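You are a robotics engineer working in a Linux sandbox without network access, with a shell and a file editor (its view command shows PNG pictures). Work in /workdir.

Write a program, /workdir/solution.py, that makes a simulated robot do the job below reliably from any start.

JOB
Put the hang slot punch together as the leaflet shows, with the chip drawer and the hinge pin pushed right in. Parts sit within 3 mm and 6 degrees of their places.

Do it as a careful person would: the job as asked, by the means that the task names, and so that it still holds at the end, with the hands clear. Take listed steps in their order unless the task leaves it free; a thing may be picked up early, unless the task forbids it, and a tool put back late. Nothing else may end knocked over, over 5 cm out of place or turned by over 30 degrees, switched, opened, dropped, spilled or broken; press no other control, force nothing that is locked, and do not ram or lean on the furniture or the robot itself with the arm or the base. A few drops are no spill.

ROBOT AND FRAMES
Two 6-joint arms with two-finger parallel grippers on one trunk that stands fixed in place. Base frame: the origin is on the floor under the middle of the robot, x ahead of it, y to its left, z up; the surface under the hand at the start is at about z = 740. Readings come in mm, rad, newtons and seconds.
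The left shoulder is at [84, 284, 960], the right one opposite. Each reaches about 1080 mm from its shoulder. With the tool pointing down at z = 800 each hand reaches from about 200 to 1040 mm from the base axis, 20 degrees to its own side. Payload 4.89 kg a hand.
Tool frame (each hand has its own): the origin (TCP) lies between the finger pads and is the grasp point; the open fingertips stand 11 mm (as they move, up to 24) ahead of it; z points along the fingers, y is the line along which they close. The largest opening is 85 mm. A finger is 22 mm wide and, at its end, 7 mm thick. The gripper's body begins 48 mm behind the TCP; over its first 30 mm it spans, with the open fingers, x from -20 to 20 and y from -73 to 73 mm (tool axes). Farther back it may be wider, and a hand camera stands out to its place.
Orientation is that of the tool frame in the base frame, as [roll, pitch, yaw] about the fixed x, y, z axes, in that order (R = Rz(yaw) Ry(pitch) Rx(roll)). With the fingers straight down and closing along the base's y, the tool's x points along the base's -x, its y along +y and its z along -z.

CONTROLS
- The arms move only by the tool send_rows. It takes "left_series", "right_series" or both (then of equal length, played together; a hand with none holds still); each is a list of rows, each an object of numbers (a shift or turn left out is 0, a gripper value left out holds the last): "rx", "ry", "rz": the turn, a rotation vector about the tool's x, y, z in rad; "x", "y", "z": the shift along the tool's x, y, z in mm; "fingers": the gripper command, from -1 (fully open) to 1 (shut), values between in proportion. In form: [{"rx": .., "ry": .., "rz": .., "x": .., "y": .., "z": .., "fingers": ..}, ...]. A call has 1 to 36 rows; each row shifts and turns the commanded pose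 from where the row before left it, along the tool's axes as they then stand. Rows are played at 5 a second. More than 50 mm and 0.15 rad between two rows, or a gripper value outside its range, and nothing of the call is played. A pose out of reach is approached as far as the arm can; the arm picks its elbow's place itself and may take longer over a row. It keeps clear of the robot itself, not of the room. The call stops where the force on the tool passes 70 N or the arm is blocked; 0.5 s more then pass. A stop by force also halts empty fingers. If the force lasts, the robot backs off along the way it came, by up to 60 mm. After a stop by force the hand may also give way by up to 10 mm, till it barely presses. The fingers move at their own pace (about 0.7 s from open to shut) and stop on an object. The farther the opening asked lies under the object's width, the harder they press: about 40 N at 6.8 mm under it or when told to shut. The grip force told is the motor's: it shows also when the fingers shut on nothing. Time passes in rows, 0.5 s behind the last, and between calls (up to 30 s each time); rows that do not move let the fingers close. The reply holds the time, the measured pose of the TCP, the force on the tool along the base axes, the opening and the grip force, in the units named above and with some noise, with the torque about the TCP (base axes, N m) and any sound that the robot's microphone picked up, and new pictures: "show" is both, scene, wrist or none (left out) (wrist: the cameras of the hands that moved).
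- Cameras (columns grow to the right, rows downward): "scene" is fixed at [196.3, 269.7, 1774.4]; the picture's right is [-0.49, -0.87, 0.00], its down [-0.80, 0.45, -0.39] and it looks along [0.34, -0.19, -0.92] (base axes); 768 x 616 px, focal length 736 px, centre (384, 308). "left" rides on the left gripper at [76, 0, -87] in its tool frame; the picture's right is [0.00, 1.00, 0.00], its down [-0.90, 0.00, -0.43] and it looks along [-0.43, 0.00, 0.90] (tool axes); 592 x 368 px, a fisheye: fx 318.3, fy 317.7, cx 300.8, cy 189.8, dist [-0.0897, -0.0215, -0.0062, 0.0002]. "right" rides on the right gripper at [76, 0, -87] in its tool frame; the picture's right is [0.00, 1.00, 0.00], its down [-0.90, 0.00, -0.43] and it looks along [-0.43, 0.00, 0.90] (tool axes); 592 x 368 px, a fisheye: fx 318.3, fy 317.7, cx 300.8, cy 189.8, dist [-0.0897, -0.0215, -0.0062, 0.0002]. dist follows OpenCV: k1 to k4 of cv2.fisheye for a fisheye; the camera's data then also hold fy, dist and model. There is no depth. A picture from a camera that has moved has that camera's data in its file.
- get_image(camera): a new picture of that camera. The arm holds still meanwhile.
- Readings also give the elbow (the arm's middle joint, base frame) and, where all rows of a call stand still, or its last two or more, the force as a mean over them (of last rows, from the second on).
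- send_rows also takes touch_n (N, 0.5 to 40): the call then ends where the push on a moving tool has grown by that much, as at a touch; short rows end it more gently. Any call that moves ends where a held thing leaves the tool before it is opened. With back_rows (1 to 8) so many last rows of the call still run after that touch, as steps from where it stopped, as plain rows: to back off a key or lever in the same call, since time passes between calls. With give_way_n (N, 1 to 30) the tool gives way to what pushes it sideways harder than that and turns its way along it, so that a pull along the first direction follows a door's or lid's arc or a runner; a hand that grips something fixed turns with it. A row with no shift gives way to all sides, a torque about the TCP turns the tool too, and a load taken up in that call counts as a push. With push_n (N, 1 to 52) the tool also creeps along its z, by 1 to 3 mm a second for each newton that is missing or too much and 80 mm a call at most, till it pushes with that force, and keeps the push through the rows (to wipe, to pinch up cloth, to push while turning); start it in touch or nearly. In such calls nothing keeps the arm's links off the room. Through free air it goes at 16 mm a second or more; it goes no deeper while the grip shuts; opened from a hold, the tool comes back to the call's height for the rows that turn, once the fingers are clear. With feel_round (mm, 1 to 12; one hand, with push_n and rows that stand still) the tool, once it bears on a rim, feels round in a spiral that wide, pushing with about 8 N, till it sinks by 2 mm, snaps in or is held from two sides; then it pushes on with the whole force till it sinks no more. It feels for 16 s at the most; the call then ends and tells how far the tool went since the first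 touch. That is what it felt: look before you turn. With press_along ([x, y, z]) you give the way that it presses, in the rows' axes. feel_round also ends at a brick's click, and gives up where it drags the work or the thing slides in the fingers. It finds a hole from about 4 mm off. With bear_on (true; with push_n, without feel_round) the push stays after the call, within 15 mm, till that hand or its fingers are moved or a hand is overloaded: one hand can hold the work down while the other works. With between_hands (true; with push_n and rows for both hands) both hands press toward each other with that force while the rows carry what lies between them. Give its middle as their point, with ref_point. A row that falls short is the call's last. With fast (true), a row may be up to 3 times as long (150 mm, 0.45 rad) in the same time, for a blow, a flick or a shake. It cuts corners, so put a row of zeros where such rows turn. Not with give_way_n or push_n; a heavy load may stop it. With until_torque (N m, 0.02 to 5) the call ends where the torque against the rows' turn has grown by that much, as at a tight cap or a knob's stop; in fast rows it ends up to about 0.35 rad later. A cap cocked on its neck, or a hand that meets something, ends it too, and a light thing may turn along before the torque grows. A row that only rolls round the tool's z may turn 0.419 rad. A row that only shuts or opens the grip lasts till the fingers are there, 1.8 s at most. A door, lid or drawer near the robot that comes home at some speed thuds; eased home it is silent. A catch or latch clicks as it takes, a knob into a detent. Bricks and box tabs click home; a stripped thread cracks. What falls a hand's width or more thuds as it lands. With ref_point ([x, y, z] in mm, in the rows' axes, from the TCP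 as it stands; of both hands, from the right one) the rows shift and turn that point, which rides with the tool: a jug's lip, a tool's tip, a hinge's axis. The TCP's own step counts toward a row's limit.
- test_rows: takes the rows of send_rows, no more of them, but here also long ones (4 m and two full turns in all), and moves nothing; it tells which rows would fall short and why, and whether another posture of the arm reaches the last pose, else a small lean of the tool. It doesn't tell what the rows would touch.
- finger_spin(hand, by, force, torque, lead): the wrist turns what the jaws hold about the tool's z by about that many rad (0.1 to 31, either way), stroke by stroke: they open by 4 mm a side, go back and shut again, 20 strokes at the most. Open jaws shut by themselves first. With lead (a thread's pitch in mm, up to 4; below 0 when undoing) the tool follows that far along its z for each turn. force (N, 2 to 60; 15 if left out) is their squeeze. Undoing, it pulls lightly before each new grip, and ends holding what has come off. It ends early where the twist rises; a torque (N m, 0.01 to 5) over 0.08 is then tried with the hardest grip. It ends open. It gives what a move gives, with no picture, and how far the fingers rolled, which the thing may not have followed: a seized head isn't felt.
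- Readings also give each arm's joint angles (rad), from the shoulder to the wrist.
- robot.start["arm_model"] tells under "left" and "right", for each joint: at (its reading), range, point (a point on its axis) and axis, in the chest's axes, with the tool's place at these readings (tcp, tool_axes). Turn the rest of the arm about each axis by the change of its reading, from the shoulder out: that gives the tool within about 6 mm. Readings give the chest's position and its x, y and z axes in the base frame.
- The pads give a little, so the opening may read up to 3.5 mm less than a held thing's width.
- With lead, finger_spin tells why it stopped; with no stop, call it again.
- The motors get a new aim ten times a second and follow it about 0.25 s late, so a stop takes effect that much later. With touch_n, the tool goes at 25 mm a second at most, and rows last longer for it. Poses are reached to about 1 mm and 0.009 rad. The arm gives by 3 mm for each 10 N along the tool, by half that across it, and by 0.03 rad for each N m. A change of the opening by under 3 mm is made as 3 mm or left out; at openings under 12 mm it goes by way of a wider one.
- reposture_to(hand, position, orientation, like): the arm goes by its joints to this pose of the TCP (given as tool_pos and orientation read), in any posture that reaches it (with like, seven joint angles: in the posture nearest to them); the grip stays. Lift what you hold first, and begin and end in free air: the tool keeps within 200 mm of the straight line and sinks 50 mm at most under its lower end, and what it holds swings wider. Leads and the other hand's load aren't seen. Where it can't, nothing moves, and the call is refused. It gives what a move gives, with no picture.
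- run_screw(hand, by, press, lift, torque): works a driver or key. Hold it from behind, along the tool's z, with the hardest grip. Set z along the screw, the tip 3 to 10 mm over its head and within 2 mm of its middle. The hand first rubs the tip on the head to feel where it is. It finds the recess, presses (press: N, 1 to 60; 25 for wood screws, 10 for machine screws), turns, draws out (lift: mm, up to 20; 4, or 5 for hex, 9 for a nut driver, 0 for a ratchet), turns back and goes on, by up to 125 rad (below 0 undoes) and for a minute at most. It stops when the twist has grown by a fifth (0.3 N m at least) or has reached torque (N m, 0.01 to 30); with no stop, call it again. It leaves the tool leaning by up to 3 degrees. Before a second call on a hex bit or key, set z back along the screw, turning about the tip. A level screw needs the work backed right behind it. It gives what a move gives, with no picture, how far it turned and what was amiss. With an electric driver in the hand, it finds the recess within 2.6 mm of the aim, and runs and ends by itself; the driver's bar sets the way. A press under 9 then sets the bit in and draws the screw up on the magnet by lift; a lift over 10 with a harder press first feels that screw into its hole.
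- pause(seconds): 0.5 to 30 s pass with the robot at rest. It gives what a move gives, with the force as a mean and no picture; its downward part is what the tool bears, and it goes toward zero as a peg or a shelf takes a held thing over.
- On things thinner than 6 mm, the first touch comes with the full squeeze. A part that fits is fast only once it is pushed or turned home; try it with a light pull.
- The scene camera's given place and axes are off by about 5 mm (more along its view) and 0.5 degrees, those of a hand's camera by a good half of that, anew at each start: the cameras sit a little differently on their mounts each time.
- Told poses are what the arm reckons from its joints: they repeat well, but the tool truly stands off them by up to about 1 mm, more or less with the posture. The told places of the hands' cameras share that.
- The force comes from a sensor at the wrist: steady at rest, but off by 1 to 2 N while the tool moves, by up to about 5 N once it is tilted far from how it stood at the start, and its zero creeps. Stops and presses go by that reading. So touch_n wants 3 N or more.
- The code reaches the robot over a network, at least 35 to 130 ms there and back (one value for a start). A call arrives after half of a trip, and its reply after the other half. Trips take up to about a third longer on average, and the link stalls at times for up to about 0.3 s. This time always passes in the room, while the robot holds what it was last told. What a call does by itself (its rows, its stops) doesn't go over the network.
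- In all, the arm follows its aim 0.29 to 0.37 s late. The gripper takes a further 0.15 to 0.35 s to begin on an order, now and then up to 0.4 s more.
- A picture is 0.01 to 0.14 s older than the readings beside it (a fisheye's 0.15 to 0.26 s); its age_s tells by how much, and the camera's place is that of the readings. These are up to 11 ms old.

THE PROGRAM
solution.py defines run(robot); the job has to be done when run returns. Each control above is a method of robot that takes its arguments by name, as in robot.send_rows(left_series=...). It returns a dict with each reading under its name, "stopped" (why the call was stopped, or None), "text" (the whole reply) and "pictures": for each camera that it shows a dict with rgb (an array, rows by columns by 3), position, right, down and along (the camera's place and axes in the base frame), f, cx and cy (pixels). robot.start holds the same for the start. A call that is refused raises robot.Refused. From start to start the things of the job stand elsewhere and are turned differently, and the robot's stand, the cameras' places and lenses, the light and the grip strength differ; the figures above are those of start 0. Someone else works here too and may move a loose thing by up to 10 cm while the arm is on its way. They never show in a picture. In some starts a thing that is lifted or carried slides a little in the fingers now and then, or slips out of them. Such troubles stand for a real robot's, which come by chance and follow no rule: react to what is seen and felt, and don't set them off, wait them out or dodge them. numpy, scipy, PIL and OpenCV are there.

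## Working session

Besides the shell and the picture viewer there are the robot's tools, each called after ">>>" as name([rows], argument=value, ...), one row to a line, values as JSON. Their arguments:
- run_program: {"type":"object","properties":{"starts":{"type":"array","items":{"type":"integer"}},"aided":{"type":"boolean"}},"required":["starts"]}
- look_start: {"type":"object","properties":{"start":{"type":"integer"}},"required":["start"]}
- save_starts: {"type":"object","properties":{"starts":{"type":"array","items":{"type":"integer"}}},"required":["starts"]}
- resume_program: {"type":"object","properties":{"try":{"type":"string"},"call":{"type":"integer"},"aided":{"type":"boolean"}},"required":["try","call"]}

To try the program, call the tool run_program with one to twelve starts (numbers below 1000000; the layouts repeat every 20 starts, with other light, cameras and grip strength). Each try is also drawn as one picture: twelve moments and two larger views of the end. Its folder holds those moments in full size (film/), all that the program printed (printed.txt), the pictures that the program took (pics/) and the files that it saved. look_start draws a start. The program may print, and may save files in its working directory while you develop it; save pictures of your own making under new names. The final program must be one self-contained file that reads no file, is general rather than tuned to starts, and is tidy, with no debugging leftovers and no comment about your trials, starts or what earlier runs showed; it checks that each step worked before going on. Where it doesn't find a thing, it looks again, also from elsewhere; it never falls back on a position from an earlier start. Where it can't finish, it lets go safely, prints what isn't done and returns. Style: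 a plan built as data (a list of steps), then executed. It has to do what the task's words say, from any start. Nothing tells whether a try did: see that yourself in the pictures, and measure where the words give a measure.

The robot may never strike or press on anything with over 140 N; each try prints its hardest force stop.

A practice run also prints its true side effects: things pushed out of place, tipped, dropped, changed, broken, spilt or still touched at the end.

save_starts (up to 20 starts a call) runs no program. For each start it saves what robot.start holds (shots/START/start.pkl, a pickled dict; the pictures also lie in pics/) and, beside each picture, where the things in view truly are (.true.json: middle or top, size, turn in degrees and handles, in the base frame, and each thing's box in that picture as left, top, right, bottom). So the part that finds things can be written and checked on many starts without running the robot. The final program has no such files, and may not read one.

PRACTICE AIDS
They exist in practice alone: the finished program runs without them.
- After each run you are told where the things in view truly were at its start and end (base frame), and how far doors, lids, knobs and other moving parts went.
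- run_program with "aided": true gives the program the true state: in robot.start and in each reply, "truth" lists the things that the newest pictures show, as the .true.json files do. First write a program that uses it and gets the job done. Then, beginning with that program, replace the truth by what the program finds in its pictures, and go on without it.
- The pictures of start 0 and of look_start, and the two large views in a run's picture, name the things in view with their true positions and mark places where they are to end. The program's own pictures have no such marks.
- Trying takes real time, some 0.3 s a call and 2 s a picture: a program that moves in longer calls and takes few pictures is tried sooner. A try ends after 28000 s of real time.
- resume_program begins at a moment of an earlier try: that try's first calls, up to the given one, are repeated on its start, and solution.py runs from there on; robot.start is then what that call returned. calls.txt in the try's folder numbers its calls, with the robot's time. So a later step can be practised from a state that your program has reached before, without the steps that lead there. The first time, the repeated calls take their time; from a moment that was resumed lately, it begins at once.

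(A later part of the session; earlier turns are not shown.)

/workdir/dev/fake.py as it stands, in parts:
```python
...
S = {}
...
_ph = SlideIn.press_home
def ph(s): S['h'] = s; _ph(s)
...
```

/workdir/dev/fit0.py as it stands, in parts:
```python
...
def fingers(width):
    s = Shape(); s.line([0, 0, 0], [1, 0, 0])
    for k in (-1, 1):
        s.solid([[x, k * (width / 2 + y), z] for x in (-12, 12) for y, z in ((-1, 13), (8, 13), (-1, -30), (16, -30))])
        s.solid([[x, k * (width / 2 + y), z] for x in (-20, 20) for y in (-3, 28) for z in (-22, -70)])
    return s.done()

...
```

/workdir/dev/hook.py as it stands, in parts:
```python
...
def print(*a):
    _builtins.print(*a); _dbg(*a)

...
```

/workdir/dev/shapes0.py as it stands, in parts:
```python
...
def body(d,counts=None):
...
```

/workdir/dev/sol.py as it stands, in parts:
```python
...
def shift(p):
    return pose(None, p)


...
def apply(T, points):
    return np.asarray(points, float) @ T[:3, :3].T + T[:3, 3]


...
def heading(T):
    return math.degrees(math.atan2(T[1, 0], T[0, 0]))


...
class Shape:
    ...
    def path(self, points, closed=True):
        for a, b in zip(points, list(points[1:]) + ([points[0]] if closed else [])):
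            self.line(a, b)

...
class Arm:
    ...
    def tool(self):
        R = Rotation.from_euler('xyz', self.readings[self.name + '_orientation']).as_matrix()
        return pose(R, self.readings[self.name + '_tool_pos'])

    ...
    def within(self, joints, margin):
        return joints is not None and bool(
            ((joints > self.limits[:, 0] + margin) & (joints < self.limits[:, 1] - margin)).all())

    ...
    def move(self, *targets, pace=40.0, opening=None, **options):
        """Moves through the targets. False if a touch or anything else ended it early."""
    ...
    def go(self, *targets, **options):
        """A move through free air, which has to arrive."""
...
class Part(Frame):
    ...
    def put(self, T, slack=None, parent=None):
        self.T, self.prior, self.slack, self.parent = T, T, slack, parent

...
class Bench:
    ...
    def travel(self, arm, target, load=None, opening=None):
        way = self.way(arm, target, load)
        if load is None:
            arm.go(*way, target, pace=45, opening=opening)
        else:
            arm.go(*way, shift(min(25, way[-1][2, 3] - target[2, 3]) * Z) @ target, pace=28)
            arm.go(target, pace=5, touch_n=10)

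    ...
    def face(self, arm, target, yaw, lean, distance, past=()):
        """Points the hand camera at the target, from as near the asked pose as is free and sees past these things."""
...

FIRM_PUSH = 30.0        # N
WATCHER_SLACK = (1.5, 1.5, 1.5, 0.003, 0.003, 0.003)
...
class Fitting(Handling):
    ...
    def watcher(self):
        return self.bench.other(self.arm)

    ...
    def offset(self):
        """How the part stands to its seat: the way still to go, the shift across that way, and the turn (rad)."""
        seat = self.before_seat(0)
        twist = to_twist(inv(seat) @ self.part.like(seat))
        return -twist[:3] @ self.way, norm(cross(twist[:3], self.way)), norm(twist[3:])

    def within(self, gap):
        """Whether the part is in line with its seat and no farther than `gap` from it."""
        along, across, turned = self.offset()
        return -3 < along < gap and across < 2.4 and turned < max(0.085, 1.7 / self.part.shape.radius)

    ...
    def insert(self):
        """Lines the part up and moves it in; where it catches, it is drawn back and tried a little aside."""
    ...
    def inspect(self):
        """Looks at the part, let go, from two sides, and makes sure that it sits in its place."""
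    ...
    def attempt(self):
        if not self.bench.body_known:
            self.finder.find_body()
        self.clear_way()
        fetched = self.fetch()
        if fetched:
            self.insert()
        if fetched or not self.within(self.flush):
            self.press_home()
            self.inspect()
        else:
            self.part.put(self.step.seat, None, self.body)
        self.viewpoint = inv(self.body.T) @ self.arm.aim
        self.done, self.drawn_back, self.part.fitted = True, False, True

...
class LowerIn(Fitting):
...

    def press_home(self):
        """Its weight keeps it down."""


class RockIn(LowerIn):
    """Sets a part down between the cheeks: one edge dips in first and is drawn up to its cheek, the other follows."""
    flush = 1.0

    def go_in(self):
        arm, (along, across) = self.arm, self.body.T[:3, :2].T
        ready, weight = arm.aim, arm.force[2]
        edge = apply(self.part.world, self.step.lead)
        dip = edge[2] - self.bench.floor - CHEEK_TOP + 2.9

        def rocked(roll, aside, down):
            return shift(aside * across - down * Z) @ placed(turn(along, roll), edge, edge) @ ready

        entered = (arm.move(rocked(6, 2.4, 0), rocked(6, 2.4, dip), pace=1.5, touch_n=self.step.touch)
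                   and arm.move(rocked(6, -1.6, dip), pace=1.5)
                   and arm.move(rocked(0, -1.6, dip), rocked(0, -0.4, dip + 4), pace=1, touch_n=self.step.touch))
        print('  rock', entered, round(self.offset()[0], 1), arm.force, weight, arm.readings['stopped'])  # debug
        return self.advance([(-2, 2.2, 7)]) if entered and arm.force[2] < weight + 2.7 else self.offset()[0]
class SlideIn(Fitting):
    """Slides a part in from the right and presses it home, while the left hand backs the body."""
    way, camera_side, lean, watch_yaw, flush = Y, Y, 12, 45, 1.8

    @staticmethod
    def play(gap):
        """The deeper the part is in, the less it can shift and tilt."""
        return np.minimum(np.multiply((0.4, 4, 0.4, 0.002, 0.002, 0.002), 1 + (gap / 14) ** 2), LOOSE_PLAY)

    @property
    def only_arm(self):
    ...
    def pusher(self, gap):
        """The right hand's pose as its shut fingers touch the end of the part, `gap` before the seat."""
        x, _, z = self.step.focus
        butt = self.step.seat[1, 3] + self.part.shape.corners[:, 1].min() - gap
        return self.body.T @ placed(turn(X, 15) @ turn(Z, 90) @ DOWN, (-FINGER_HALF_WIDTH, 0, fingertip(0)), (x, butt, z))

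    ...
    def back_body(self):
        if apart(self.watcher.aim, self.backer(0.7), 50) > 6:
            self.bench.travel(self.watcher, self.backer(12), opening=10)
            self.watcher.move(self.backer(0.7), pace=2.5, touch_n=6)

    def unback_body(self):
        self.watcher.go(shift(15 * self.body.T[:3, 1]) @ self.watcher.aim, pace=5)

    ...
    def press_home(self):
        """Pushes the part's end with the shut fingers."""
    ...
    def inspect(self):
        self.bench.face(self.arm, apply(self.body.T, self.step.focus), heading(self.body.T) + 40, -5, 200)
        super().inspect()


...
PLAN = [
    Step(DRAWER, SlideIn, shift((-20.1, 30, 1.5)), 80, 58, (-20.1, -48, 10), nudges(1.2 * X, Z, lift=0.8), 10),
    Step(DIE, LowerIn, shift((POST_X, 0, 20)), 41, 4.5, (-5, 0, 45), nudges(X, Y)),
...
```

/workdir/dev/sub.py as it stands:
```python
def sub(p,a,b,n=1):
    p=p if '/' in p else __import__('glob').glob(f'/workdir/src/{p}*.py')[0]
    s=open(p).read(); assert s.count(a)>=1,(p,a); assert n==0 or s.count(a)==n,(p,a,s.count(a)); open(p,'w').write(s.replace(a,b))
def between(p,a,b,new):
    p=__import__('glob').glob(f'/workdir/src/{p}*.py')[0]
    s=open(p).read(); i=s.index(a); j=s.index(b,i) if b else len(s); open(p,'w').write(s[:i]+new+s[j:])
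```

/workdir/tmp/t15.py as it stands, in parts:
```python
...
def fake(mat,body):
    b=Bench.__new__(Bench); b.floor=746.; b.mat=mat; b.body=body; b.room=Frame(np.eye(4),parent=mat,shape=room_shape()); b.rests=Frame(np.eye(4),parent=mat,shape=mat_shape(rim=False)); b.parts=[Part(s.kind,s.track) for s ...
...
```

```bash
cd /workdir && cat dev/fake.py; grep -n -E "hinge pin" runs/015_start119/debug.txt | cut -c1-200
```

```text
"""kinematic dry run: beliefs are the truth. usage: fake.py SEED(0 = as laid out) starts..."""
import sys, time, pickle, builtins; sys.path[:0] = ['/workdir/dev', '/workdir/tmp']
import sol
from data import *
from t17 import true_pose
VERBOSE = '-v' in sys.argv
if not VERBOSE:
    sol.print = lambda *a: builtins.print('   ', *a) if (isinstance(a[0], str) and (':' in a[0] or a[0].startswith(('set down', 'Not')))) or (a[0] == '   grasp cost' and a[1] > 60) else 0
S = {}
class Fake:
    class Refused(Exception): pass
    def __init__(self, n):
        self.start = pickle.load(open(f'/workdir/shots/{n}/start.pkl', 'rb')); self.r = dict(self.start); self.t = 0; self.n = 0; self.pics = 0
        self.arms = {s: Arm(self, self.r, s) for s in ('left', 'right')}; self.worst = {}
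    def get_image(self, camera):
        self.pics += 1
        return dict(pictures={camera: self.start['pictures'][camera]})
    def bad(self, a, j, T):
        piv = a.chain(j)[0]; w = piv[4]; h = apply(T, gripper_shape(85).skin)
        return norm((w - piv[0])[:2]) < max(145, 150 + 0.22 * (1200 - w[2])) or (w[2] < 1040 and ((h[:, 0] < 150) & (abs(h[:, 1]) < 170)).any())
    def test_rows(self, **kw):
        (key, rows), = kw.items(); s = key[:-7]; a = self.arms[s]; T = a.tool; q = np.array(self.r[s + '_joint angles'])[a.moving]; S['tests'] += 1
        assert 1 <= len(rows) <= 36
        for row in rows:
            T = T @ from_twist([row.get(k, 0) for k in ('x', 'y', 'z', 'rx', 'ry', 'rz')]); q = a.solve(T, q)
            if q is None or self.bad(a, q, T): return dict(text='would fall short')
        return dict(text='every row is in reach')
    def send_rows(self, touch_n=None, **kw):
        (key, rows), = kw.items(); s = key[:-7]; a = self.arms[s]; T = a.tool; self.n += 1
        q = np.array(self.r[s + '_joint angles']); b = S['bench']; w = self.r[s + '_grip_width']
        for row in rows:
            v = [row.get(k, 0) for k in ('x', 'y', 'z', 'rx', 'ry', 'rz')]
            assert norm(v[:3]) <= 50 and norm(v[3:]) <= 0.15, v
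            T = T @ from_twist(v); self.t += max(0.2, norm(v[:3]) / 25 if touch_n else 0)
            j = a.solve(T, q[a.moving])
            assert j is not None and a.within(j, 0), ('reach', s, T, j)
            q[a.moving] = j
            if self.bad(a, j, T): self.worst[S['step'], s, 'SELF'] = (T[:3, 3].round().tolist(), self.n)
            if 'fingers' in row:
                w = 42.5 * (1 - row['fingers']); h = S.get('h')
                if w < 1 and h is not None and h.grasp is not None: w = h.grasp.hold.width - 1
            if b.body.T is not None:
                held = [p for p in b.parts if p.T is not None and p.parent is not None and p.parent.parent is b.arms[s == 'right'].hand]
                skin = apply(T, gripper_shape(round(w)).skin)
                things = {getattr(t, 'name', 'mat'): t for t in b.known() if t not in held}; things['room'] = b.room; things['other hand'] = b.arms[s != 'right'].gripper
                for name, t in things.items():
                    d = t.distances(skin).min()
                    for p in held:
                        if norm(v[:3]) > 6: d = min(d, t.distances(apply(T @ p.parent.T @ p.T, p.shape.corners)).min() + 1)
                    if d < (12 if norm(v[:3]) > 13 and abs(v[2]) < 0.9 * norm(v[:3]) else -1.2) and not (touch_n in (30, 7)) and not (w < 1 and t is S['h'].part):
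                        k = (S['step'], s, name); self.worst[k] = min(self.worst.get(k, (99,)), (round(float(d), 1), self.n))
                piv = a.chain(j)[0]; d = (b.room.distances(piv[2:]) - LINK_RADII).min()
                if d < -8: k = (S['step'], s, 'links-room'); self.worst[k] = min(self.worst.get(k, (99,)), (round(float(d), 1), self.n))
                o = self.arms['left' if s == 'right' else 'right']; op = o.chain(np.array(self.r[o.name + '_joint angles'])[o.moving])[0]
                seg = lambda P, t: np.vstack([np.linspace(u, v, 6) for u, v in zip(P[2:], list(P[3:]) + [t[:3, 3] - 120 * t[:3, 2]])])
                d = norm(seg(piv, T)[:, None] - seg(op, o.tool)[None], axis=2).min()
                if d < 125: k = (S['step'], s, 'links-links'); self.worst[k] = min(self.worst.get(k, (999,)), (round(float(d), 1), self.n))
            if touch_n == 30 and S['h'].pusher(0)[1, 3] < T[1, 3]: break
        self.t += 0.6
        if '-c' in sys.argv: builtins.print('      call', self.n, s, len(rows), T[:3, 3].round(), np.round(lean_and_yaw(T)[0], 2), round(lean_and_yaw(T)[1]), round(w), touch_n)
        self.r.update({s + '_tool_pos': T[:3, 3].tolist(), s + '_orientation': Rotation.from_matrix(T[:3, :3]).as_euler('xyz').tolist(),
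                       s + '_joint angles': q.tolist(), s + '_grip_width': w, 'stopped': None})
        return dict(self.r)
def ok(things, views, *a, **k):
    for t in things: t.score, t.scores = 0.8, np.full(len(views), 0.8)
    return 0.8
sol.fit = ok; sol.refit = lambda t, f, s, views, *a, **k: ok([t], views)
class V:
    def __init__(s, *a): s.shake = Frame(np.eye(4)); s.world = np.eye(4)
sol.View = V
_bi = Bench.__init__
def bi(self, *a): _bi(self, *a); S['bench'] = self
Bench.__init__ = bi
Finder.place_mat = lambda s, p: setattr(s.bench.mat, 'T', shift(S['mat']))
def find_body(s):
    b = s.bench
    for a in b.arms: b.park(a)
    b.level_body(shift(S['mat'] + (42, 0, 0))); b.look(b.left, b.body.T[:3, 3], 0, 10, 290); b.body_known = True
Finder.find_body = find_body
Finder.fit_mat = lambda s, v: 0
def assign(s, parts, views):
    for p in parts:
        if p not in S['true']:
            t = next(t for t in S['T'] if t['name'] == p.name); S['T'].remove(t); S['true'][p] = true_pose(t)[0]
        p.lay(S['true'][p])
Finder.assign = assign
def rest(b, p, T):
    """drop the part straight down onto whatever is there"""
    pts = np.vstack([p.shape.points, p.shape.corners])
    T = shift((b.floor + 100 - T[2, 3]) * Z) @ T
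    for _ in range(300):
        d = min(t.distances(apply(T, pts)).min() for t in (b.room, *b.known(but=p)))
        if d < 0.1: break
        T = shift(-max(d, 0.1) * Z) @ T
    return T
def best_pose(s, part, views, spot):
    b = s.bench
    if part.T is not None: S['true'][part] = part.world
    if S['rng'] is not None and part not in S['moved']:
        S['moved'].add(part); r = S['rng']
        for _ in range(200):
            st = part.kind.stances[r.integers(len(part.kind.stances))] if S['tumble'] else None
            T0 = S['true'][part]; a = r.uniform(0, 6.28); c = apply(T0, part.shape.centre)
            R = turn(Z, r.uniform(-180, 180)) @ st.pose if st else turn(Z, r.uniform(-20, 20)) @ T0
            if st is None and part.kind in (HEAD, DIE, GUIDE, LEVER, PIN): R = turn(Z, heading(R)) @ part.kind.stances[0].pose
            T = rest(b, part, placed(R, part.shape.centre, c + 65 * np.array([np.cos(a), np.sin(a), 0])))
            if b.room.distances(apply(T, part.shape.corners)).min() < 0.5: break
        S['true'][part] = T
        if VERBOSE: builtins.print('MOVED', part.name, apply(T, part.shape.centre).round(), T[2, :3].round(2))
    part.lay(S['true'][part]); part.scores = np.ones(2)
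    return 0.8
def on_track(s, places):
    s.part.put(places[0][0], None, s.bench.body); s.part.scores = np.ones(2); return Guess(0.8, s.part.world)
Search.on_track = on_track
Finder.best_pose = best_pose; Finder.check_neighbours = lambda *a: 0
def spots(s, part): yield apply(S['true'][part], part.shape.centre) if part.T is None else part.centre
Finder.spots = spots; Finder.taken = lambda *a: False
_lose = Part.lose
def lose(s, near):
    st = min(s.kind.stances, key=lambda st: angle(st.pose[2, :3], s.world[2, :3]) + 1e-3 * st.unusual); T = s.world
    S['true'][s] = rest(S['bench'], s, placed(swing(T[:3, :3] @ st.pose[2, :3], Z) @ T, s.shape.centre, s.centre)); _lose(s, near)
Part.lose = lose
_take = Handling.take
def take(s, *a): S['h'] = s; _take(s, *a)
Handling.take = take
_att = Fitting.attempt
def att(s): S['step'] = s.part.name.split()[-1]; S['h'] = s; _att(s)
Fitting.attempt = att
_ph = SlideIn.press_home
def ph(s): S['h'] = s; _ph(s)
SlideIn.press_home = ph
_cg = Handling.choose_grasp
def cg(s, *a):
    t0 = time.process_time(); g = _cg(s, *a); S['cg'] = max(S['cg'], time.process_time() - t0)
    if g is None: builtins.print('    no grasp', s.part.name, a[0].name, a[1].__name__, (s.part.centre - S['mat']).round(), s.part.world[2, :3].round(2), round(heading(s.part.world)))
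    return g
Handling.choose_grasp = cg
if __name__ == '__main__':
    args = [int(a) for a in sys.argv[1:] if a[0] != '-']
    for n in args[1:] or range(20):
        S.update(T=layout(n), mat=mat_of(f'0_{n}'), true={}, moved=set(), step='prepare', h=None, cg=0, tests=0, tumble='-t' in sys.argv,
                 rng=np.random.default_rng(args[0] * 100 + n) if args[0] else None)
        r = Fake(n); t0 = time.process_time(); builtins.print('START', n, flush=True)
        sol.run(r)
        builtins.print(f'  calls {r.n} pics {r.pics} tests {S["tests"]} time {r.t:.0f} cpu {time.process_time() - t0:.0f} grasp {S["cg"]:.1f}', *(f'\n      {k} {v}' for k, v in r.worst.items()), flush=True)
28:[56]        hinge pin [511. 393. 746.] 0.12 [512. 433. 751.] 0.28 cover 0.16
29:[56]        hinge pin [529. 435. 746.] 0.105 [542. 481. 750.] 0.09 cover 0.0
30:[56]        hinge pin [ 343. -305.  746.] 0.104 [ 306. -307.  750.] 0.5 cover 0.54
31:[56]        hinge pin [271. -65. 746.] 0.087 [ 225. -102.  744.] 0.17 cover 0.0
32:[56]        hinge pin [ 267. -309.  746.] 0.072 [ 303. -308.  750.] 0.61 cover 0.59
33:[56]        hinge pin [351.  89. 746.] 0.068 [345.  92. 750.] 0.12 cover 0.11
34:[56]        hinge pin [309.  85. 746.] 0.061 [264.  46. 751.] 0.08 cover 0.0
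35:[56]        hinge pin [367. 285. 746.] 0.057 [376. 253. 750.] 0.11 cover 0.03
36:[56]     hinge pin [ 303. -308.  750.] 0.61 
168:[394] == hinge pin
169:[402] found hinge pin [ 303.1 -308.4  751.9] [-0.008 -0.031  0.999] -86 [0.48 0.58] 0.5
173:[411] hinge pin: the fingers missed the hinge pin
174:[413] == hinge pin
175:[419] found hinge pin [ 303.  -310.6  751.5] [ 0.102 -0.127  0.987] 96 [0.57 0.39] 0.43
176:[425]        hinge pin [ 335. -309.  746.] 0.082 [ 302. -310.  751.] 0.5 cover 0.44
177:[425]        hinge pin [ 243. -123.  746.] 0.054 [ 224. -146.  757.] 0.24 cover 0.08
178:[425]        hinge pin [ 485. -367.  746.] 0.03 [ 477. -364.  745.] 0.02 cover 0.0
179:[425]        hinge pin [ 243. -485.  746.] 0.03 [ 222. -436.  745.] 0.12 cover 0.0
180:[425]        hinge pin [ 347. -179.  746.] 0.022 [ 300. -218.  751.] 0.17 cover 0.0
181:[425]        hinge pin [ 349. -307.  746.] 0.019 [ 302. -310.  751.] 0.5 cover 0.44
183:[431] found hinge pin [ 302.8 -312.8  751.8] [0.061 0.021 0.998] -89 [0.61 0.45] 0.49
187:[440] hinge pin: the fingers missed the hinge pin
188:[442] == hinge pin
189:[448] found hinge pin [ 304.9 -311.3  750.1] [-0.06  -0.074  0.995] 90 [0.58 0.72] 0.61
201:[491]   track hinge pin [0.67 0.33 0.2  0.14 0.09 0.09] [-0.375 -0.291 -0.223  0.     0.    -0.   ]
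202:[491]   inspect hinge pin 0.67 [0.12 0.17] [0.291 0.436 0.   ] [0.68 0.63] [471.888  97.591 745.676   0.001   0.001   0.022]
```

```bash
cd /workdir && cp -r src src_old5 && cat > tmp/e1.py <<'EOF'
import sys; sys.path.insert(0,'/workdir/dev')
from sub import *
between('p8','    def press_home(self):\n        """Pushes the part', None, '''    def press_home(self):
        """Pushes the part's end with the shut fingers. The push grows and fades slowly, so that nothing is jolted."""
        bench, arm, gap, way = self.bench, self.arm, max(0, self.offset()[0]), self.body.T[:3, 1]
        arm.go(shift(-(gap + 18) * way) @ arm.aim)
        self.back_body()
        bench.travel(arm, self.pusher(gap + 16), opening=0)
        unloaded = arm.force
        arm.move(self.pusher(gap + 4), pace=4, touch_n=15)
        for overshoot in range(6, 30, 3):
            free = arm.move(self.pusher(-overshoot), pace=1.2, touch_n=FIRM_PUSH)
            print('  push', overshoot, ((arm.tool - self.pusher(0))[:3, 3] @ way).round(1), (arm.force - unloaded).round(1), self.watcher.force, self.watcher.tool[:3, 3], arm.readings['stopped'])  # debug
            if not free or (unloaded - arm.force) @ way > FIRM_PUSH:
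                break
        arm.go(self.pusher(gap + 16), pace=1.5)
        self.unback_body()
        self.part.put(self.step.seat, None, self.body)
        self.part.fitted = True
        bench.face(arm, apply(self.body.T, self.step.focus), heading(self.body.T) + 40, -5, 200)


''')
sub('p8','FIRM_PUSH = 30.0 ','FIRM_PUSH = 26.0 ')
sub('p8','''        if fetched or not self.within(self.flush):
            self.press_home()
            self.inspect()
        else:
            self.part.put(self.step.seat, None, self.body)
''','''        seen_in_place = not fetched and self.within(self.flush)
        self.press_home()
        if seen_in_place:
            self.part.put(self.step.seat, None, self.body)
        else:
            self.inspect()
''')
sub('p8',"Y, Y, 12, 45, 1.8","Y, Y, 12, 45, 1.2")
sub('p9',"shift((-20.1, 30, 1.5))","shift((-20.1, 29.4, 1.5))")
sub('/workdir/dev/fake.py',"            if touch_n == 30 and S['h'].pusher(0)[1, 3] < T[1, 3]: break\n","")
sub('/workdir/dev/fake.py',"touch_n in (30, 7)","touch_n in (26, 7) or pushing")
sub('/workdir/dev/fake.py',"        for row in rows:\n            v = [row","        pushing = s == 'right' and S.get('press') and w < 1\n        for row in rows:\n            v = [row")
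sub('/workdir/dev/fake.py',"        self.t += 0.6\n","        self.t += 0.6\n        self.r[s + '_wrist_force'] = [0, -1.6 * max(0, T[1, 3] - S['h'].pusher(0)[1, 3]) if pushing else 0, 0]\n")
sub('/workdir/dev/fake.py',"def ph(s): S['h'] = s; _ph(s)","def ph(s): S['h'] = s; S['press'] = 1; _ph(s); S['press'] = 0")
EOF
python3 tmp/e1.py && python3 dev/build.py && export OMP_NUM_THREADS=1 OPENBLAS_NUM_THREADS=1 && python3 dev/fake.py 0 0 5 && cat dev/sol.py dev/build.py
```

```text
START 0
       grasp cost 85.6
  calls 195 pics 81 tests 63 time 535 cpu 13 grasp 1.1
START 5
    set down slot punch lever [ 662. -206.  746.] 1.0
  calls 205 pics 82 tests 62 time 552 cpu 12 grasp 0.2
"""Assembles the hang slot punch in the leaflet's order.

Every part has an edge model. Colour says roughly where a part lies, and fitting its edges in the
hand cameras' pictures says exactly where. A held part is measured against the body just before it
goes in, goes in under a force guard, and is looked at again once the fingers have let go.
Lengths are in mm, angles in degrees unless a name says otherwise, poses are 4x4 matrices.
"""
import itertools
import math
from contextlib import suppress
from dataclasses import dataclass, replace
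from functools import cached_property, lru_cache

import cv2
import numpy as np
from scipy.spatial import ConvexHull
from scipy.spatial.transform import Rotation

# ---------------------------------------------------------------------------------- geometry

X, Y, Z = np.eye(3)
norm = np.linalg.norm


def cross(a, b):
    return a[..., (1, 2, 0)] * b[..., (2, 0, 1)] - a[..., (2, 0, 1)] * b[..., (1, 2, 0)]


def pose(R=None, p=(0, 0, 0)):
    T = np.eye(4)
    if R is not None:
        T[:3, :3] = R
    T[:3, 3] = p
    return T


def shift(p):
    return pose(None, p)


def turn(axis, degrees):
    return pose(cv2.Rodrigues(np.asarray(axis, float) * math.radians(degrees))[0])


def inv(T):
    return pose(T[:3, :3].T, -T[:3, :3].T @ T[:3, 3])


def apply(T, points):
    return np.asarray(points, float) @ T[:3, :3].T + T[:3, 3]


def from_twist(v):
    return pose(cv2.Rodrigues(np.array(v[3:], float))[0], v[:3])


def to_twist(T):
    return np.r_[T[:3, 3], Rotation.from_matrix(T[:3, :3]).as_rotvec()]


def apart(A, B, arm):
    """How far two poses are apart, a turn counting as the way it moves a point at `arm`."""
    return norm(to_twist(inv(A) @ B) * (1, 1, 1, arm, arm, arm))


def angle(a, b):
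    return math.degrees(math.atan2(norm(cross(a, b)), np.dot(a, b)))


def swing(a, b):
    """The least turn that takes direction a to direction b."""
    axis = cross(a, b)
    if norm(axis) < 1e-9:
        axis = cross(a, np.array([0.36, 0.48, 0.8]))
    return turn(axis / norm(axis), angle(a, b))


def heading(T):
    return math.degrees(math.atan2(T[1, 0], T[0, 0]))


def placed(R, point, at):
    """The pose with the turn of R that brings its own `point` to `at`."""
    return pose(R[:3, :3], np.asarray(at, float) - R[:3, :3] @ np.asarray(point, float))


class Trouble(Exception):
    """A step did not work out; it may be tried again."""


# ------------------------------------------------------------------------------------ shapes

class Shape:
    """Sample points on a thing's edges, and the convex solids that it is made of."""

    def __init__(self, gap=2.0):
        self.gap, self.samples, self.solids = gap, [], []

    def line(self, a, b, r0=0.0, r1=None):
        """A straight edge; with radii, the two outlines of a round rod along it."""
        a, b = np.array(a, float), np.array(b, float)
        n = max(1, round(norm(b - a) / self.gap))
        for s in (np.arange(n) + 0.5) / n:
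            r = r0 if r1 is None else r0 + s * (r1 - r0)
            self.samples += [np.r_[a + s * (b - a), (b - a) / norm(b - a), k] for k in {r, -r}]

    def path(self, points, closed=True):
        for a, b in zip(points, list(points[1:]) + ([points[0]] if closed else [])):
            self.line(a, b)

    def arc(self, centre, u, v, r, start=0, end=360, n=14):
        for a in np.radians(start + (end - start) * (np.arange(n) + 0.5) / n):
            c, s = math.cos(a), math.sin(a)
            self.samples.append(np.r_[centre + r * (c * u + s * v), c * v - s * u, 0])

    def solid(self, points):
        self.solids.append(np.array(points, float))

    def block(self, xs, ys, zs):
        self.solid(list(itertools.product(xs, ys, zs)))

    def drum(self, a, b, u, v, r):
        self.solid([c + r * (math.cos(t) * u + math.sin(t) * v) for c in (a, b) for t in np.arange(10) * math.pi / 5])

    def prism(self, outline, ys):
        """The edges of an (x, z) outline drawn out along y."""
        for y in ys:
            self.path([(x, y, z) for x, z in outline])
        for x, z in outline:
            self.line((x, ys[0], z), (x, ys[1], z))

    def box(self, xs, ys, zs):
        self.prism([(xs[0], zs[0]), (xs[1], zs[0]), (xs[1], zs[1]), (xs[0], zs[1])], ys)
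        self.block(xs, ys, zs)

    def done(self):
        samples = np.array(self.samples).reshape(-1, 7)
        self.points, self.tangents, self.radii = samples[:, :3], samples[:, 3:6], samples[:, 6]
        planes = [np.unique(np.round(ConvexHull(s).equations, 4), axis=0) for s in self.solids]
        self.planes = np.float32([np.resize(p, (max(map(len, planes)), 4)) for p in planes])
        self.corners = np.vstack(self.solids)
        self.centre = (self.corners.min(0) + self.corners.max(0)) / 2
        self.radius = norm(self.corners - self.centre, axis=1).max()
        self.middles = np.array([solid.mean(0) for solid in self.solids])
        self.cores = -self.distances(self.middles)
        return self

    def outline(self, T, eye):
        """The edge samples that face the eye when the shape is at pose T: points and tangents in the world."""
        eye = apply(inv(T), eye)
        side = cross(self.tangents, self.points - eye)
        across = norm(side, axis=1) + 1e-9
        points = self.points + side * (self.radii / across)[:, None]
        keep = ~self.hides(points, eye) & (across > 0.24 * norm(self.points - eye, axis=1))
        return apply(T, points[keep]), self.tangents[keep] @ T[:3, :3].T

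    def heights(self, points):
        """For each solid, each of its faces and each point: how far the point is outside the face."""
        return self.planes @ np.vstack([np.transpose(points), np.ones(len(points))], dtype=np.float32)

    def hides(self, points, eye, shrink=0.25):
        """Which points have a solid between them and the eye."""
        start, end = self.heights(points) + shrink, self.heights([eye]) + shrink
        drop = start - end
        crossing = start / np.where(drop == 0, 1e-9, drop)
        enter, leave = np.where(drop >= 0, crossing, 0).max(1), np.where(drop < 0, crossing, 1).min(1)
        return ((np.maximum(enter, 0) < np.minimum(leave, 1)) & (end.max(1) > 0)).any(0)

    def distances(self, points):
        """At least how far each point is from the solids; below 0 inside."""
        return self.heights(points).max(1).min(0)


POST_X, POST_Y, POST_TOP = 3.0, 17.0, 57.0
BODY_SIDE, CHEEK_TOP = 38.0, 69.7


def body_shape():
    """Origin under the middle of the base; the tower is at +x, the drawer's tunnel at -y."""
    s, top, side = Shape(), 19.6, BODY_SIDE
    s.line((-59, -28.7, top), (-59, 28.7, top))
    s.line((33.2, -side, top), (33.2, side, top))
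    s.path([(-26, -15.7, top), (-9.1, -15.7, top), (-9.1, 15.7, top), (-26, 15.7, top)])
    s.path([(-39.3, -side, 15.4), (-0.9, -side, 15.4), (-0.9, -side, 1.5)], closed=False)
    s.line((-39.3, -side, 1.5), (-39.3, -side, 15.4))
    s.solid([(x, k * y, z) for x, y in ((-59, 28.7), (-56.3, 35.3), (-49.7, side), (59, side))
             for k in (-1, 1) for z in (0, top)])
    for x, z in ((33.2, 52.5), (36.3, 52.5), (53.6, 52.5), (59, 52.5)):
        s.line((x, -28.8, z), (x, 28.8, z))
    for xs, z in (((33.2, 59), 50), ((33.2, 36.3), 52.5), ((53.6, 59), 52.5)):
        s.block(xs, (-28.8, 28.8), (top, z))
    cheek = [(33.2, top), (33.2, 64.6), (34.7, 68.2), (38.3, CHEEK_TOP),
             (53.9, CHEEK_TOP), (57.5, 68.2), (59, 64.6), (59, top)]
    for k in (-1, 1):
        s.line((-49.7, k * side, top), (33.2, k * side, top))
        s.arc((-49.7, k * 28.7, top), -X, k * Y, 9.3, 0, 90, 6)
        for y, foot in ((k * 28.8, 52.5), (k * side, top)):
            s.path([(x, y, max(z, foot)) for x, z in cheek], closed=False)
            s.arc((45, y, 60), X, Z, 3.35)
        s.solid([(x, k * y, z) for x, z in cheek for y in (28.8, side)])
        foot = np.array([POST_X, k * POST_Y, 0])
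        s.line(foot + top * Z, foot + 50 * Z, 2.5)
        s.drum(foot + top * Z, foot + POST_TOP * Z, X, Y, 2.4)
    return s.done()


def plate_shape(front, height, step=None):
    """Die plate or guide block. Origin on the underside between the two post holes."""
    s, ys = Shape(), (-28.55, 28.55)
    if step:
        s.prism([(front, step), (-14, step), (-14, 0), (14, 0), (14, height), (front, height)], ys)
        s.block((front, 14), ys, (step, height))
        s.block((-14, 14), ys, (0, height))
    else:
        s.box((front, 14), ys, (0, height))
    for z, out in ((height, 0.02), (step or 0, -0.02)):
        s.line((-26, -10.8, z + out), (-26, 10.8, z + out))
        s.arc((-20.3, 0, z + out), X, Y, 5.2, -70, 70, 6)
        for k in (-1, 1):
            s.arc((-23, k * 10.8, z + out), X, k * Y, 3.0, 0, 180, 6)
            s.line((-20, k * 6, z + out), (-20, k * 10.8, z + out))
            s.arc((0, k * POST_Y, height if out > 0 else 0), X, Y, 2.55)
    return s.done()


def head_shape():
    """Origin on the plate's underside between the two post holes; the punch hangs at -x."""
    s, top, tip = Shape(), 7.8, -23.4
    s.box((-28.2, 20.3), (-28.6, 28.6), (0, top))
    for z in (top, top + 3.5):
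        s.arc((-0.8, 0, z), X, Y, 6.8, n=20)
    s.drum((-0.8, 0, top), (-0.8, 0, top + 3.5), X, Y, 6.8)
    for k in (-1, 1):
        for z in (0, top):
            s.arc((0, k * POST_Y, z), X, Y, 2.7)
        s.line((-22.9, k * 10.9, 0), (-22.9, k * 10.9, tip), 2.85)
        s.arc((-22.9, k * 10.9, tip), X, k * Y, 2.85, 0, 180, 6)
    s.line((-25.7, -10.9, tip), (-25.7, 10.9, tip))
    s.solid([(-22.9 + 2.85 * math.cos(a), k * (10.9 + 2.85 * math.sin(a)), z)
             for a in np.arange(5) * math.pi / 4 for k in (-1, 1) for z in (0, tip)])
    return s.done()


def drawer_shape():
    """Origin under the middle of the nose; the handle is at -y."""
    s, rim = Shape(), 11.8
    s.box((-18.5, 18.5), (-67.8, 0), (0.6, rim))
    s.path([(-15.6, -64.9, rim), (15.6, -64.9, rim), (15.6, -2.9, rim), (-15.6, -2.9, rim)])
    s.gap = 1.0
    s.box((-10.9, 10.9), (-83.2, -68.1), (1.0, 16.4))
    return s.done()


def spring_shape():
    """Origin under the middle; the axis is z."""
    s = Shape(gap=1.0)
    s.line(0.8 * Z, 14.8 * Z, 5.8)
    for z in (0.3, 15.3):
        s.arc(z * Z, X, Y, 5.8, n=28)
        s.arc(z * Z, X, Y, 4.0, n=20)
    s.drum(0.2 * Z, 15.4 * Z, X, Y, 5.8)
    return s.done()


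def lever_shape():
    """Origin in the middle of the bore; the lever reaches out to -x."""
    s, ys = Shape(), (-27.7, 27.7)
    back = [(7.6, 8.8), (6.3, 11.8), (3.3, 13.1), (-46.7, 14.8), (-99.1, 11.5), (-99.1, 3)]
    for y in ys:
        s.path([(x, y, z) for x, z in back + [(-7.8, 3), (-7.8, -9.6), (7.6, -9.6)]])
        s.arc((0, y, 0), X, Z, 3.25)
    for x, z in ((-99.1, 11.5), (-99.1, 3), (-7.8, -9.6), (7.6, -9.6)):
        s.line((x, ys[0], z), (x, ys[1], z))
    s.line((3.3, ys[0], 8.8), (3.3, ys[1], 8.8), 4.3)
    s.solid([(x, y, z) for x, z in back + [(7.6, 3)] for y in ys])
    s.block((-7.8, 7.6), ys, (-9.6, 4))
    return s.done()


def pin_shape():
    """Origin in the knob's inner face; the tip is at +y."""
    s = Shape(gap=1.5)
    s.line(0 * Y, 68 * Y, 2.3)
    s.line(68 * Y, 76 * Y, 2.3, 1.6)
    s.arc(76 * Y, X, Z, 1.6, n=8)
    s.line(-14 * Y, 0 * Y, 6.65)
    for y in (-14, 0):
        s.arc(y * Y, X, Z, 6.65, n=24)
    s.drum(-14 * Y, 0 * Y, X, Z, 6.65)
    s.drum(0 * Y, 68 * Y, X, Z, 2.3)
    s.drum(0 * Y, 76 * Y, X, Z, 1.6)
    return s.done()


MAT_HALF, MAT_THICKNESS = np.array([170.0, 400.0]), 6.0


def mat_shape(rim=True):
    """The mat with its wooden rests. Origin in the middle of its top."""
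    s = Shape(gap=3.0)
    for xs, ys, top in (((-2.3, 60), (-199.5, -159.5), 14.7), ((-71, -45), (263, 307), 24.7),
                        ((-109, -65), (150, 190), 7.7), ((7, 45), (150, 190), 5.8)):
        for x in xs:
            s.box((x - 3, x + 3), ys, (0, top))
    for y in (-274, -318.7):
        s.box((-89, -71), (y - 4, y + 4), (0, 12))
    if rim:
        s.gap = 8.0
        s.path([(*(MAT_HALF * k), 0) for k in ((1, 1), (1, -1), (-1, -1), (-1, 1))])
    return s.done()


def room_shape():
    """Keep-out zones in the mat's frame: mat, table, the wall on the left, and the leaflet behind the mat."""
    s = Shape()
    s.block((-MAT_HALF[0], MAT_HALF[0]), (-MAT_HALF[1], MAT_HALF[1]), (-20, 0))
    s.block((-400, 600), (-900, 900), (-200, -MAT_THICKNESS))
    s.block((-900, 900), (612, 900), (-200, 1500))
    s.solid([(x, y, z) for x, z in ((190, -6), (275, 270), (500, 270), (500, -6)) for y in (-330, 330)])
    return s.done()


CAMERA_IN_TOOL = pose(np.array([[0, 1, 0], [-0.9023, 0, -0.4311], [-0.4311, 0, 0.9023]]).T, (76, 0, -87))
FINGER_HALF_WIDTH = 11.0
FINGER_PROFILE = ((0, 7.0, 11), (18, 8.5, 11), (36, 15, 11), (46, 24, 14), (60, 31, 20))


def fingertip(opening):
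    """How far the fingertips stand ahead of the TCP."""
    return math.sqrt(57.2 ** 2 - (opening / 2 - 5.5) ** 2) - 33.0


@lru_cache(None)
def gripper_shape(opening):
    """Fingers, body, camera and wrist in the tool frame; `skin` holds points on their surface."""
    s, tip, skin = Shape(), fingertip(opening), []
    ups, thicks, halves = zip(*FINGER_PROFILE)
    for k in (-1, 1):
        for pair in zip(FINGER_PROFILE, FINGER_PROFILE[1:]):
            s.solid([(x, k * (opening / 2 + y), tip - up) for up, thick, half in pair
                     for x in (-half, half) for y in (0, thick)])
        for up in (0, 4, 8, 13, 18, 24, 30, 36, 46, 60):
            thick, half = np.interp(up, ups, thicks), np.interp(up, ups, halves)
            skin += [(x, k * (opening / 2 + y), tip - up) for x in np.linspace(-half, half, 6)
                     for y in (0, thick / 2, thick)]
    span = 45 + opening / 3
    for xs, ys, zs in (((-20, 20), (-span, span), (-78, -48)), ((-38, 38), (-42, 42), (-150, -78)),
                       ((62, 104), (-22, 22), (-118, -76)), ((-58, 58), (-58, 58), (-290, -150))):
        s.block(xs, ys, zs)
        skin += itertools.product(*(np.linspace(*ends, 4) for ends in (xs, ys, zs)))
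    s.skin = np.array(skin)
    return s.done()


# ------------------------------------------------------------------------------------ vision

class Frame:
    """A pose under an optional parent. A fit may adjust it within `slack` (3 mm, 3 rad values)."""

    def __init__(self, T, slack=None, parent=None, shape=None):
        self.T, self.prior, self.slack, self.parent, self.shape = T, T, slack, parent, shape

    @property
    def world(self):
        return self.parent.world @ self.T if self.parent else self.T

    @property
    def centre(self):
        return apply(self.world, self.shape.centre)

    def chain(self):
        return [self] + (self.parent.chain() if self.parent else [])

    def distances(self, points):
        return self.shape.distances(apply(inv(self.world), points))
< truncated lines 382-1744 >
...slipped out of the fingers')
        part, contact, known = self.part, self.part.parent, self.bench.known()
        views, contact.prior = self.two_views(), contact.T
        was = contact.T  # debug
        if contact.slack:
            refit(part, contact, np.multiply(contact.slack, (1.5, 0, 1.5, 0, 1, 0)), views, known)
            fit([part, self.body], views, FINE, known)
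        print('  measure', part.scores.round(2), 'slip', to_twist(inv(was) @ contact.T).round(3), 'body', self.body.scores.round(2), to_twist(self.body.T).round(3))  # debug

    def line_up(self, nudge):
        """Brings the held part in line with its seat, looking again after every large correction."""
        arm = self.arm
        for _ in range(4):
            self.measure()
            held = replace(self.grasp, in_hand=self.in_hand)
            if norm(to_twist(inv(self.grasp.in_hand) @ held.in_hand)[3:]) > 0.2 and not self.suits(held):
                raise Trouble(f'the {self.part.name} has turned in the fingers')
            ready = self.before_seat(self.step.start, nudge)
            off = to_twist(inv(self.part.world) @ ready)
            arm.settle(ready @ inv(self.in_hand), apply(self.in_hand, self.step.lead), self.body.T[:3, :3] @ self.way)
            print('  off', off.round(3), 'left', to_twist(inv(ready) @ self.part.world).round(3))  # debug
            if norm(off * np.r_[1 - abs(self.way), 60, 60, 60]) < 3:
                return

    def advance(self, stages):
        """Moves the held part in by stages (gap, pace, force) till a touch; gives the gap that is left."""
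        arm, way = self.arm, self.body.T[:3, :3] @ self.way
        for gap, pace, force in stages:
            free = arm.move(shift((self.offset()[0] - gap) * way) @ arm.aim, pace=pace, touch_n=force)
            print('  gap', round(self.offset()[0], 1), 'force', arm.force, self.watcher.force, 'free' if free else 'STOP')  # debug
            if not free:
                break
        return self.offset()[0]

    def insert(self):
        """Lines the part up and moves it in; where it catches, it is drawn back and tried a little aside."""
        step, arm = self.step, self.arm
        if not self.within(step.start):
            self.bench.travel(arm, self.before_seat(step.start + 4, 4 * Z) @ inv(self.in_hand), self.part)
        for nudge in step.nudges:
            self.line_up(np.array(nudge))
            ready = arm.aim
            if self.go_in() < step.enough:
                self.part.put(inv(self.body.T) @ self.part.world, None, self.body)
                self.part.fitted = True
                return self.let_go()
            self.drawn_back = True
            self.come_back(ready)
        raise Trouble(f'the {self.part.name} does not go in')

    def come_back(self, ready):
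        self.arm.go(ready, pace=4)

    def inspect(self):
        """Looks at the part, let go, from two sides, and makes sure that it sits in its place."""
        part = self.part
        score = Search(self.bench, part, self.two_views()).on_track(part.track[:6]).score
        print('  inspect', part.name, round(score, 2), part.scores.round(2), np.round(self.offset(), 3), self.body.scores.round(2), to_twist(self.body.T).round(3))  # debug
        if score + HEAD_START < SURE_FIT or not self.within(self.flush):
            part.lay(part.world)
            part.stances = part.kind.stances
            raise Trouble(f'the {part.name} does not sit in its place')

    def attempt(self):
        if not self.bench.body_known:
            self.finder.find_body()
        self.clear_way()
        fetched = self.fetch()
        if fetched:
            self.insert()
        seen_in_place = not fetched and self.within(self.flush)
        self.press_home()
        if seen_in_place:
            self.part.put(self.step.seat, None, self.body)
        else:
            self.inspect()
        self.viewpoint = inv(self.body.T) @ self.arm.aim
        self.done, self.drawn_back, self.part.fitted = True, False, True

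    def check_again(self):
        """Makes sure that the part is still in its place. If it is not, the step has to be done again."""
        self.bench.park(self.watcher)
        self.bench.travel(self.arm, self.body.T @ self.viewpoint)
        self.done, self.drawn_back = False, True
        self.inspect()
        self.done, self.drawn_back = True, False


class LowerIn(Fitting):
    """Sets a part down on the posts."""
    way, camera_side, watch_yaw, flush, only_arm = -Z, -X, 75, 2.5, None

    @staticmethod
    def play(gap):
        """How much the part may shift and tilt when it is let go `gap` before its seat."""
        return LOOSE_PLAY

    def clear_way(self):
        """From above, nothing is in the way."""

    def go_in(self):
        return self.advance([(self.step.start - 8, 1.0, self.step.touch), (-2, 2.2, 7)])

    def press_home(self):
        """Its weight keeps it down."""


class RockIn(LowerIn):
    """Sets a part down between the cheeks: one edge dips in first and is drawn up to its cheek, the other follows."""
    flush = 1.0

    def go_in(self):
        arm, (along, across) = self.arm, self.body.T[:3, :2].T
        ready, weight = arm.aim, arm.force[2]
        edge = apply(self.part.world, self.step.lead)
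        dip = edge[2] - self.bench.floor - CHEEK_TOP + 2.9

        def rocked(roll, aside, down):
            return shift(aside * across - down * Z) @ placed(turn(along, roll), edge, edge) @ ready

        entered = (arm.move(rocked(6, 2.4, 0), rocked(6, 2.4, dip), pace=1.5, touch_n=self.step.touch)
                   and arm.move(rocked(6, -1.6, dip), pace=1.5)
                   and arm.move(rocked(0, -1.6, dip), rocked(0, -0.4, dip + 4), pace=1, touch_n=self.step.touch))
        print('  rock', entered, round(self.offset()[0], 1), arm.force, weight, arm.readings['stopped'])  # debug
        return self.advance([(-2, 2.2, 7)]) if entered and arm.force[2] < weight + 2.7 else self.offset()[0]


class SlideIn(Fitting):
    """Slides a part in from the right and presses it home, while the left hand backs the body."""
    way, camera_side, lean, watch_yaw, flush = Y, Y, 12, 45, 1.2

    @staticmethod
    def play(gap):
        """The deeper the part is in, the less it can shift and tilt."""
        return np.minimum(np.multiply((0.4, 4, 0.4, 0.002, 0.002, 0.002), 1 + (gap / 14) ** 2), LOOSE_PLAY)

    @property
    def only_arm(self):
        return self.bench.right

    def pusher(self, gap):
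        """The right hand's pose as its shut fingers touch the end of the part, `gap` before the seat."""
        x, _, z = self.step.focus
        butt = self.step.seat[1, 3] + self.part.shape.corners[:, 1].min() - gap
        return self.body.T @ placed(turn(X, 15) @ turn(Z, 90) @ DOWN, (-FINGER_HALF_WIDTH, 0, fingertip(0)), (x, butt, z))

    def backer(self, gap):
        """The left hand's pose with its fingertips `gap` from the body's far side, in line with the push."""
        x, _, z = self.step.focus
        return self.body.T @ placed(turn(X, -22) @ turn(Z, -90) @ DOWN, (-FINGER_HALF_WIDTH, 0, fingertip(10)),
                                    (x, BODY_SIDE + gap, max(z, 15)))

    def suits(self, grasp):
        backer, tool = Frame(self.backer(0), shape=gripper_shape(10)), self.before_seat(7) @ inv(grasp.in_hand)
        return super().suits(grasp) and all(
            self.bench.clearance(tool @ shift(-back * Z), grasp.opening, [backer]) > 12 for back in (0, HOVER))

    def clear_way(self):
        """Moves other parts out of the lane in which the part and the fingers will go."""
        bench, gaps = self.bench, np.arange(0, self.step.start + 10, 8)
        lane = np.vstack([apply(self.before_seat(gap), self.part.shape.points[::2]) for gap in gaps]
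                         + [apply(self.pusher(gap - 10), gripper_shape(34).skin) for gap in gaps]
                         + [apply(self.backer(gap), gripper_shape(10).skin) for gap in (0, 15)])
        for other in bench.loose(but=self.part):
            print('   lane', other.name, other.distances(lane).min().round()) if other.T is not None and other.distances(lane).min() < 30 else 0  # debug
            if other.T is not None and other.distances(lane).min() < 14:
                self.move_other(other, lane, 8)

    def back_body(self):
        if apart(self.watcher.aim, self.backer(0.7), 50) > 6:
            self.bench.travel(self.watcher, self.backer(12), opening=10)
            self.watcher.move(self.backer(0.7), pace=2.5, touch_n=6)

    def unback_body(self):
        self.watcher.go(shift(15 * self.body.T[:3, 1]) @ self.watcher.aim, pace=5)

    def go_in(self):
        step = self.step
        short = next((gap for gap in np.arange(7, step.enough, 2) if self.finger_room(self.grasp, gap) > 2), step.enough - 2)
        self.back_body()
        return self.advance([(step.start - 9, 3, step.touch), (step.start - 17, 1.0, step.touch), (short, 2.2, 16)])

    def come_back(self, ready):
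        super().come_back(ready)
        self.unback_body()

    def press_home(self):
        """Pushes the part's end with the shut fingers. The push grows and fades slowly, so that nothing is jolted."""
        bench, arm, gap, way = self.bench, self.arm, max(0, self.offset()[0]), self.body.T[:3, 1]
        arm.go(shift(-(gap + 18) * way) @ arm.aim)
        self.back_body()
        bench.travel(arm, self.pusher(gap + 16), opening=0)
        unloaded = arm.force
        arm.move(self.pusher(gap + 4), pace=4, touch_n=15)
        for overshoot in range(6, 30, 3):
            free = arm.move(self.pusher(-overshoot), pace=1.2, touch_n=FIRM_PUSH)
            print('  push', overshoot, ((arm.tool - self.pusher(0))[:3, 3] @ way).round(1), (arm.force - unloaded).round(1), self.watcher.force, self.watcher.tool[:3, 3], arm.readings['stopped'])  # debug
            if not free or (unloaded - arm.force) @ way > FIRM_PUSH:
                break
        arm.go(self.pusher(gap + 16), pace=1.5)
        self.unback_body()
        self.part.put(self.step.seat, None, self.body)
        self.part.fitted = True
        bench.face(arm, apply(self.body.T, self.step.focus), heading(self.body.T) + 40, -5, 200)


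# ---------------------------------------------------------------------------------- the plan

@dataclass(frozen=True, eq=False)
class Step:
    """One picture of the leaflet. Poses and points are in the body's frame."""
    kind: Kind
    skill: type
    seat: np.ndarray
    start: float                # the part is lined up this far before its seat
    enough: float               # it is safely in once it is this near its seat
    focus: tuple                # where it goes in
    nudges: tuple               # where it is tried, one place after the other
    touch: float = 7.0          # the force (N) that tells that it has caught on its way in
    lead: tuple = (0, 0, 0)     # the point of the part that goes in first, in the part's frame

    @property
    def track(self):
        return [(shift(-gap * self.skill.way) @ self.seat, self.skill.play(gap)) for gap in range(0, self.start, 4)]


def nudges(*shifts, lift=0.0):
    """Twice where it is measured to be, then to either side by each of the shifts."""
    return tuple(lift * Z + way for way in (0, 0, *(sign * way for way in shifts for sign in (1, -1))))


PLAN = [
    Step(DRAWER, SlideIn, shift((-20.1, 29.4, 1.5)), 80, 58, (-20.1, -48, 10), nudges(1.2 * X, Z, lift=0.8), 10),
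    Step(DIE, LowerIn, shift((POST_X, 0, 20)), 41, 4.5, (-5, 0, 45), nudges(X, Y)),
    Step(GUIDE, LowerIn, shift((POST_X, 0, 24)), 37, 3, (-5, 0, 45), nudges(X, Y)),
    Step(SPRING, LowerIn, shift((POST_X, -POST_Y, 34)), 27, 13, (POST_X, -POST_Y, 50), nudges(1.8 * X)[1:], 4.5),
    Step(SPRING, LowerIn, shift((POST_X, POST_Y, 34)), 27, 13, (POST_X, POST_Y, 50), nudges(1.8 * X)[1:], 4.5),
    Step(HEAD, LowerIn, shift((POST_X, 0, 50)), 12, 2.2, (-5, 0, 50), nudges(X, Y)),
    Step(LEVER, RockIn, shift((45, 0, 60)), 24, 1.8, (15, 0, 60), nudges(X, 1.5 * Y), 4, (0, -28, -9.6)),
    Step(PIN, SlideIn, shift((45, -BODY_SIDE, 60)), 88, 50, (45, -48, 60), nudges(1.2 * X, 1.2 * Z), 10, (0, 76, 0)),
]
ATTEMPTS = 7


def persist(name, action, attempts=3):
    """Tries an action till it works; False if it never does."""
    for _ in range(attempts):
        print('==', name)  # debug
        try:
            action()
            return True
        except Trouble as trouble:
            print(f'{name}: {trouble}')
    return False


def prepare(bench, finder):
    """Finds mat and body, tunes the hand cameras on the body, and looks the loose parts over."""
    finder.place_mat(bench.robot.start['pictures']['scene'])
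    finder.find_body()
    for arm in bench.arms:
        bench.park(bench.other(arm))
        bench.calibrate(arm)
    finder.survey(SWEEPS[0])


def assemble(fittings):
    """Carries out the first step that is open, again and again, till none is or that one has failed too often."""
    while True:
        earlier = list(itertools.takewhile(lambda fitting: fitting.done, fittings))
        if len(earlier) == len(fittings) or fittings[len(earlier)].failures == ATTEMPTS:
            return
        fitting = fittings[len(earlier)]
        print('==', fitting.part.name)  # debug
        try:
            if fitting.drawn_back:
                for under in earlier:
                    if under.part.kind is earlier[-1].part.kind:
                        under.check_again()
                fitting.drawn_back = False
            fitting.attempt()
        except Trouble as trouble:
            print(f'{fitting.part.name}: {trouble}')
            fitting.failures += 1
            fitting.recover()


def run(robot):
    bench = Bench(robot, [Part(step.kind, step.track) for step in PLAN])
    finder = Finder(bench)
    fittings = [step.skill(bench, finder, step, part) for step, part in zip(PLAN, bench.parts)]
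    if persist('looking round', lambda: prepare(bench, finder)):
        assemble(fittings)
    if fittings[-1].done and not persist('last look at the drawer', fittings[0].check_again, attempts=1):
        assemble(fittings)
    for arm in bench.arms:
        persist(f'clearing the {arm.name} hand', lambda: bench.park(arm))
    not_done = [fitting.part.name for fitting in fittings if not fitting.done]
    print('Not done: ' + ', '.join(not_done) if not_done else 'The punch is put together.')
import sys, glob, re
src = ''.join(open(f).read() for f in sorted(glob.glob('/workdir/src/p*.py')))
open('/workdir/dev/sol.py', 'w').write(src)
if '--final' in sys.argv:
    out = ''.join(l for l in src.splitlines(True) if not l.rstrip().endswith('# debug'))
else:
    src = ''.join(l.replace('print(', '_dbg(') if l.rstrip().endswith('# debug') else l for l in src.splitlines(True))
    out = src + '\n\n' + ''.join(open(a).read() for a in sys.argv[1:] if a.endswith('.py')) + open('/workdir/dev/hook.py').read()
open('/workdir/solution.py', 'w').write(out)
compile(out, 'solution.py', 'exec')
```

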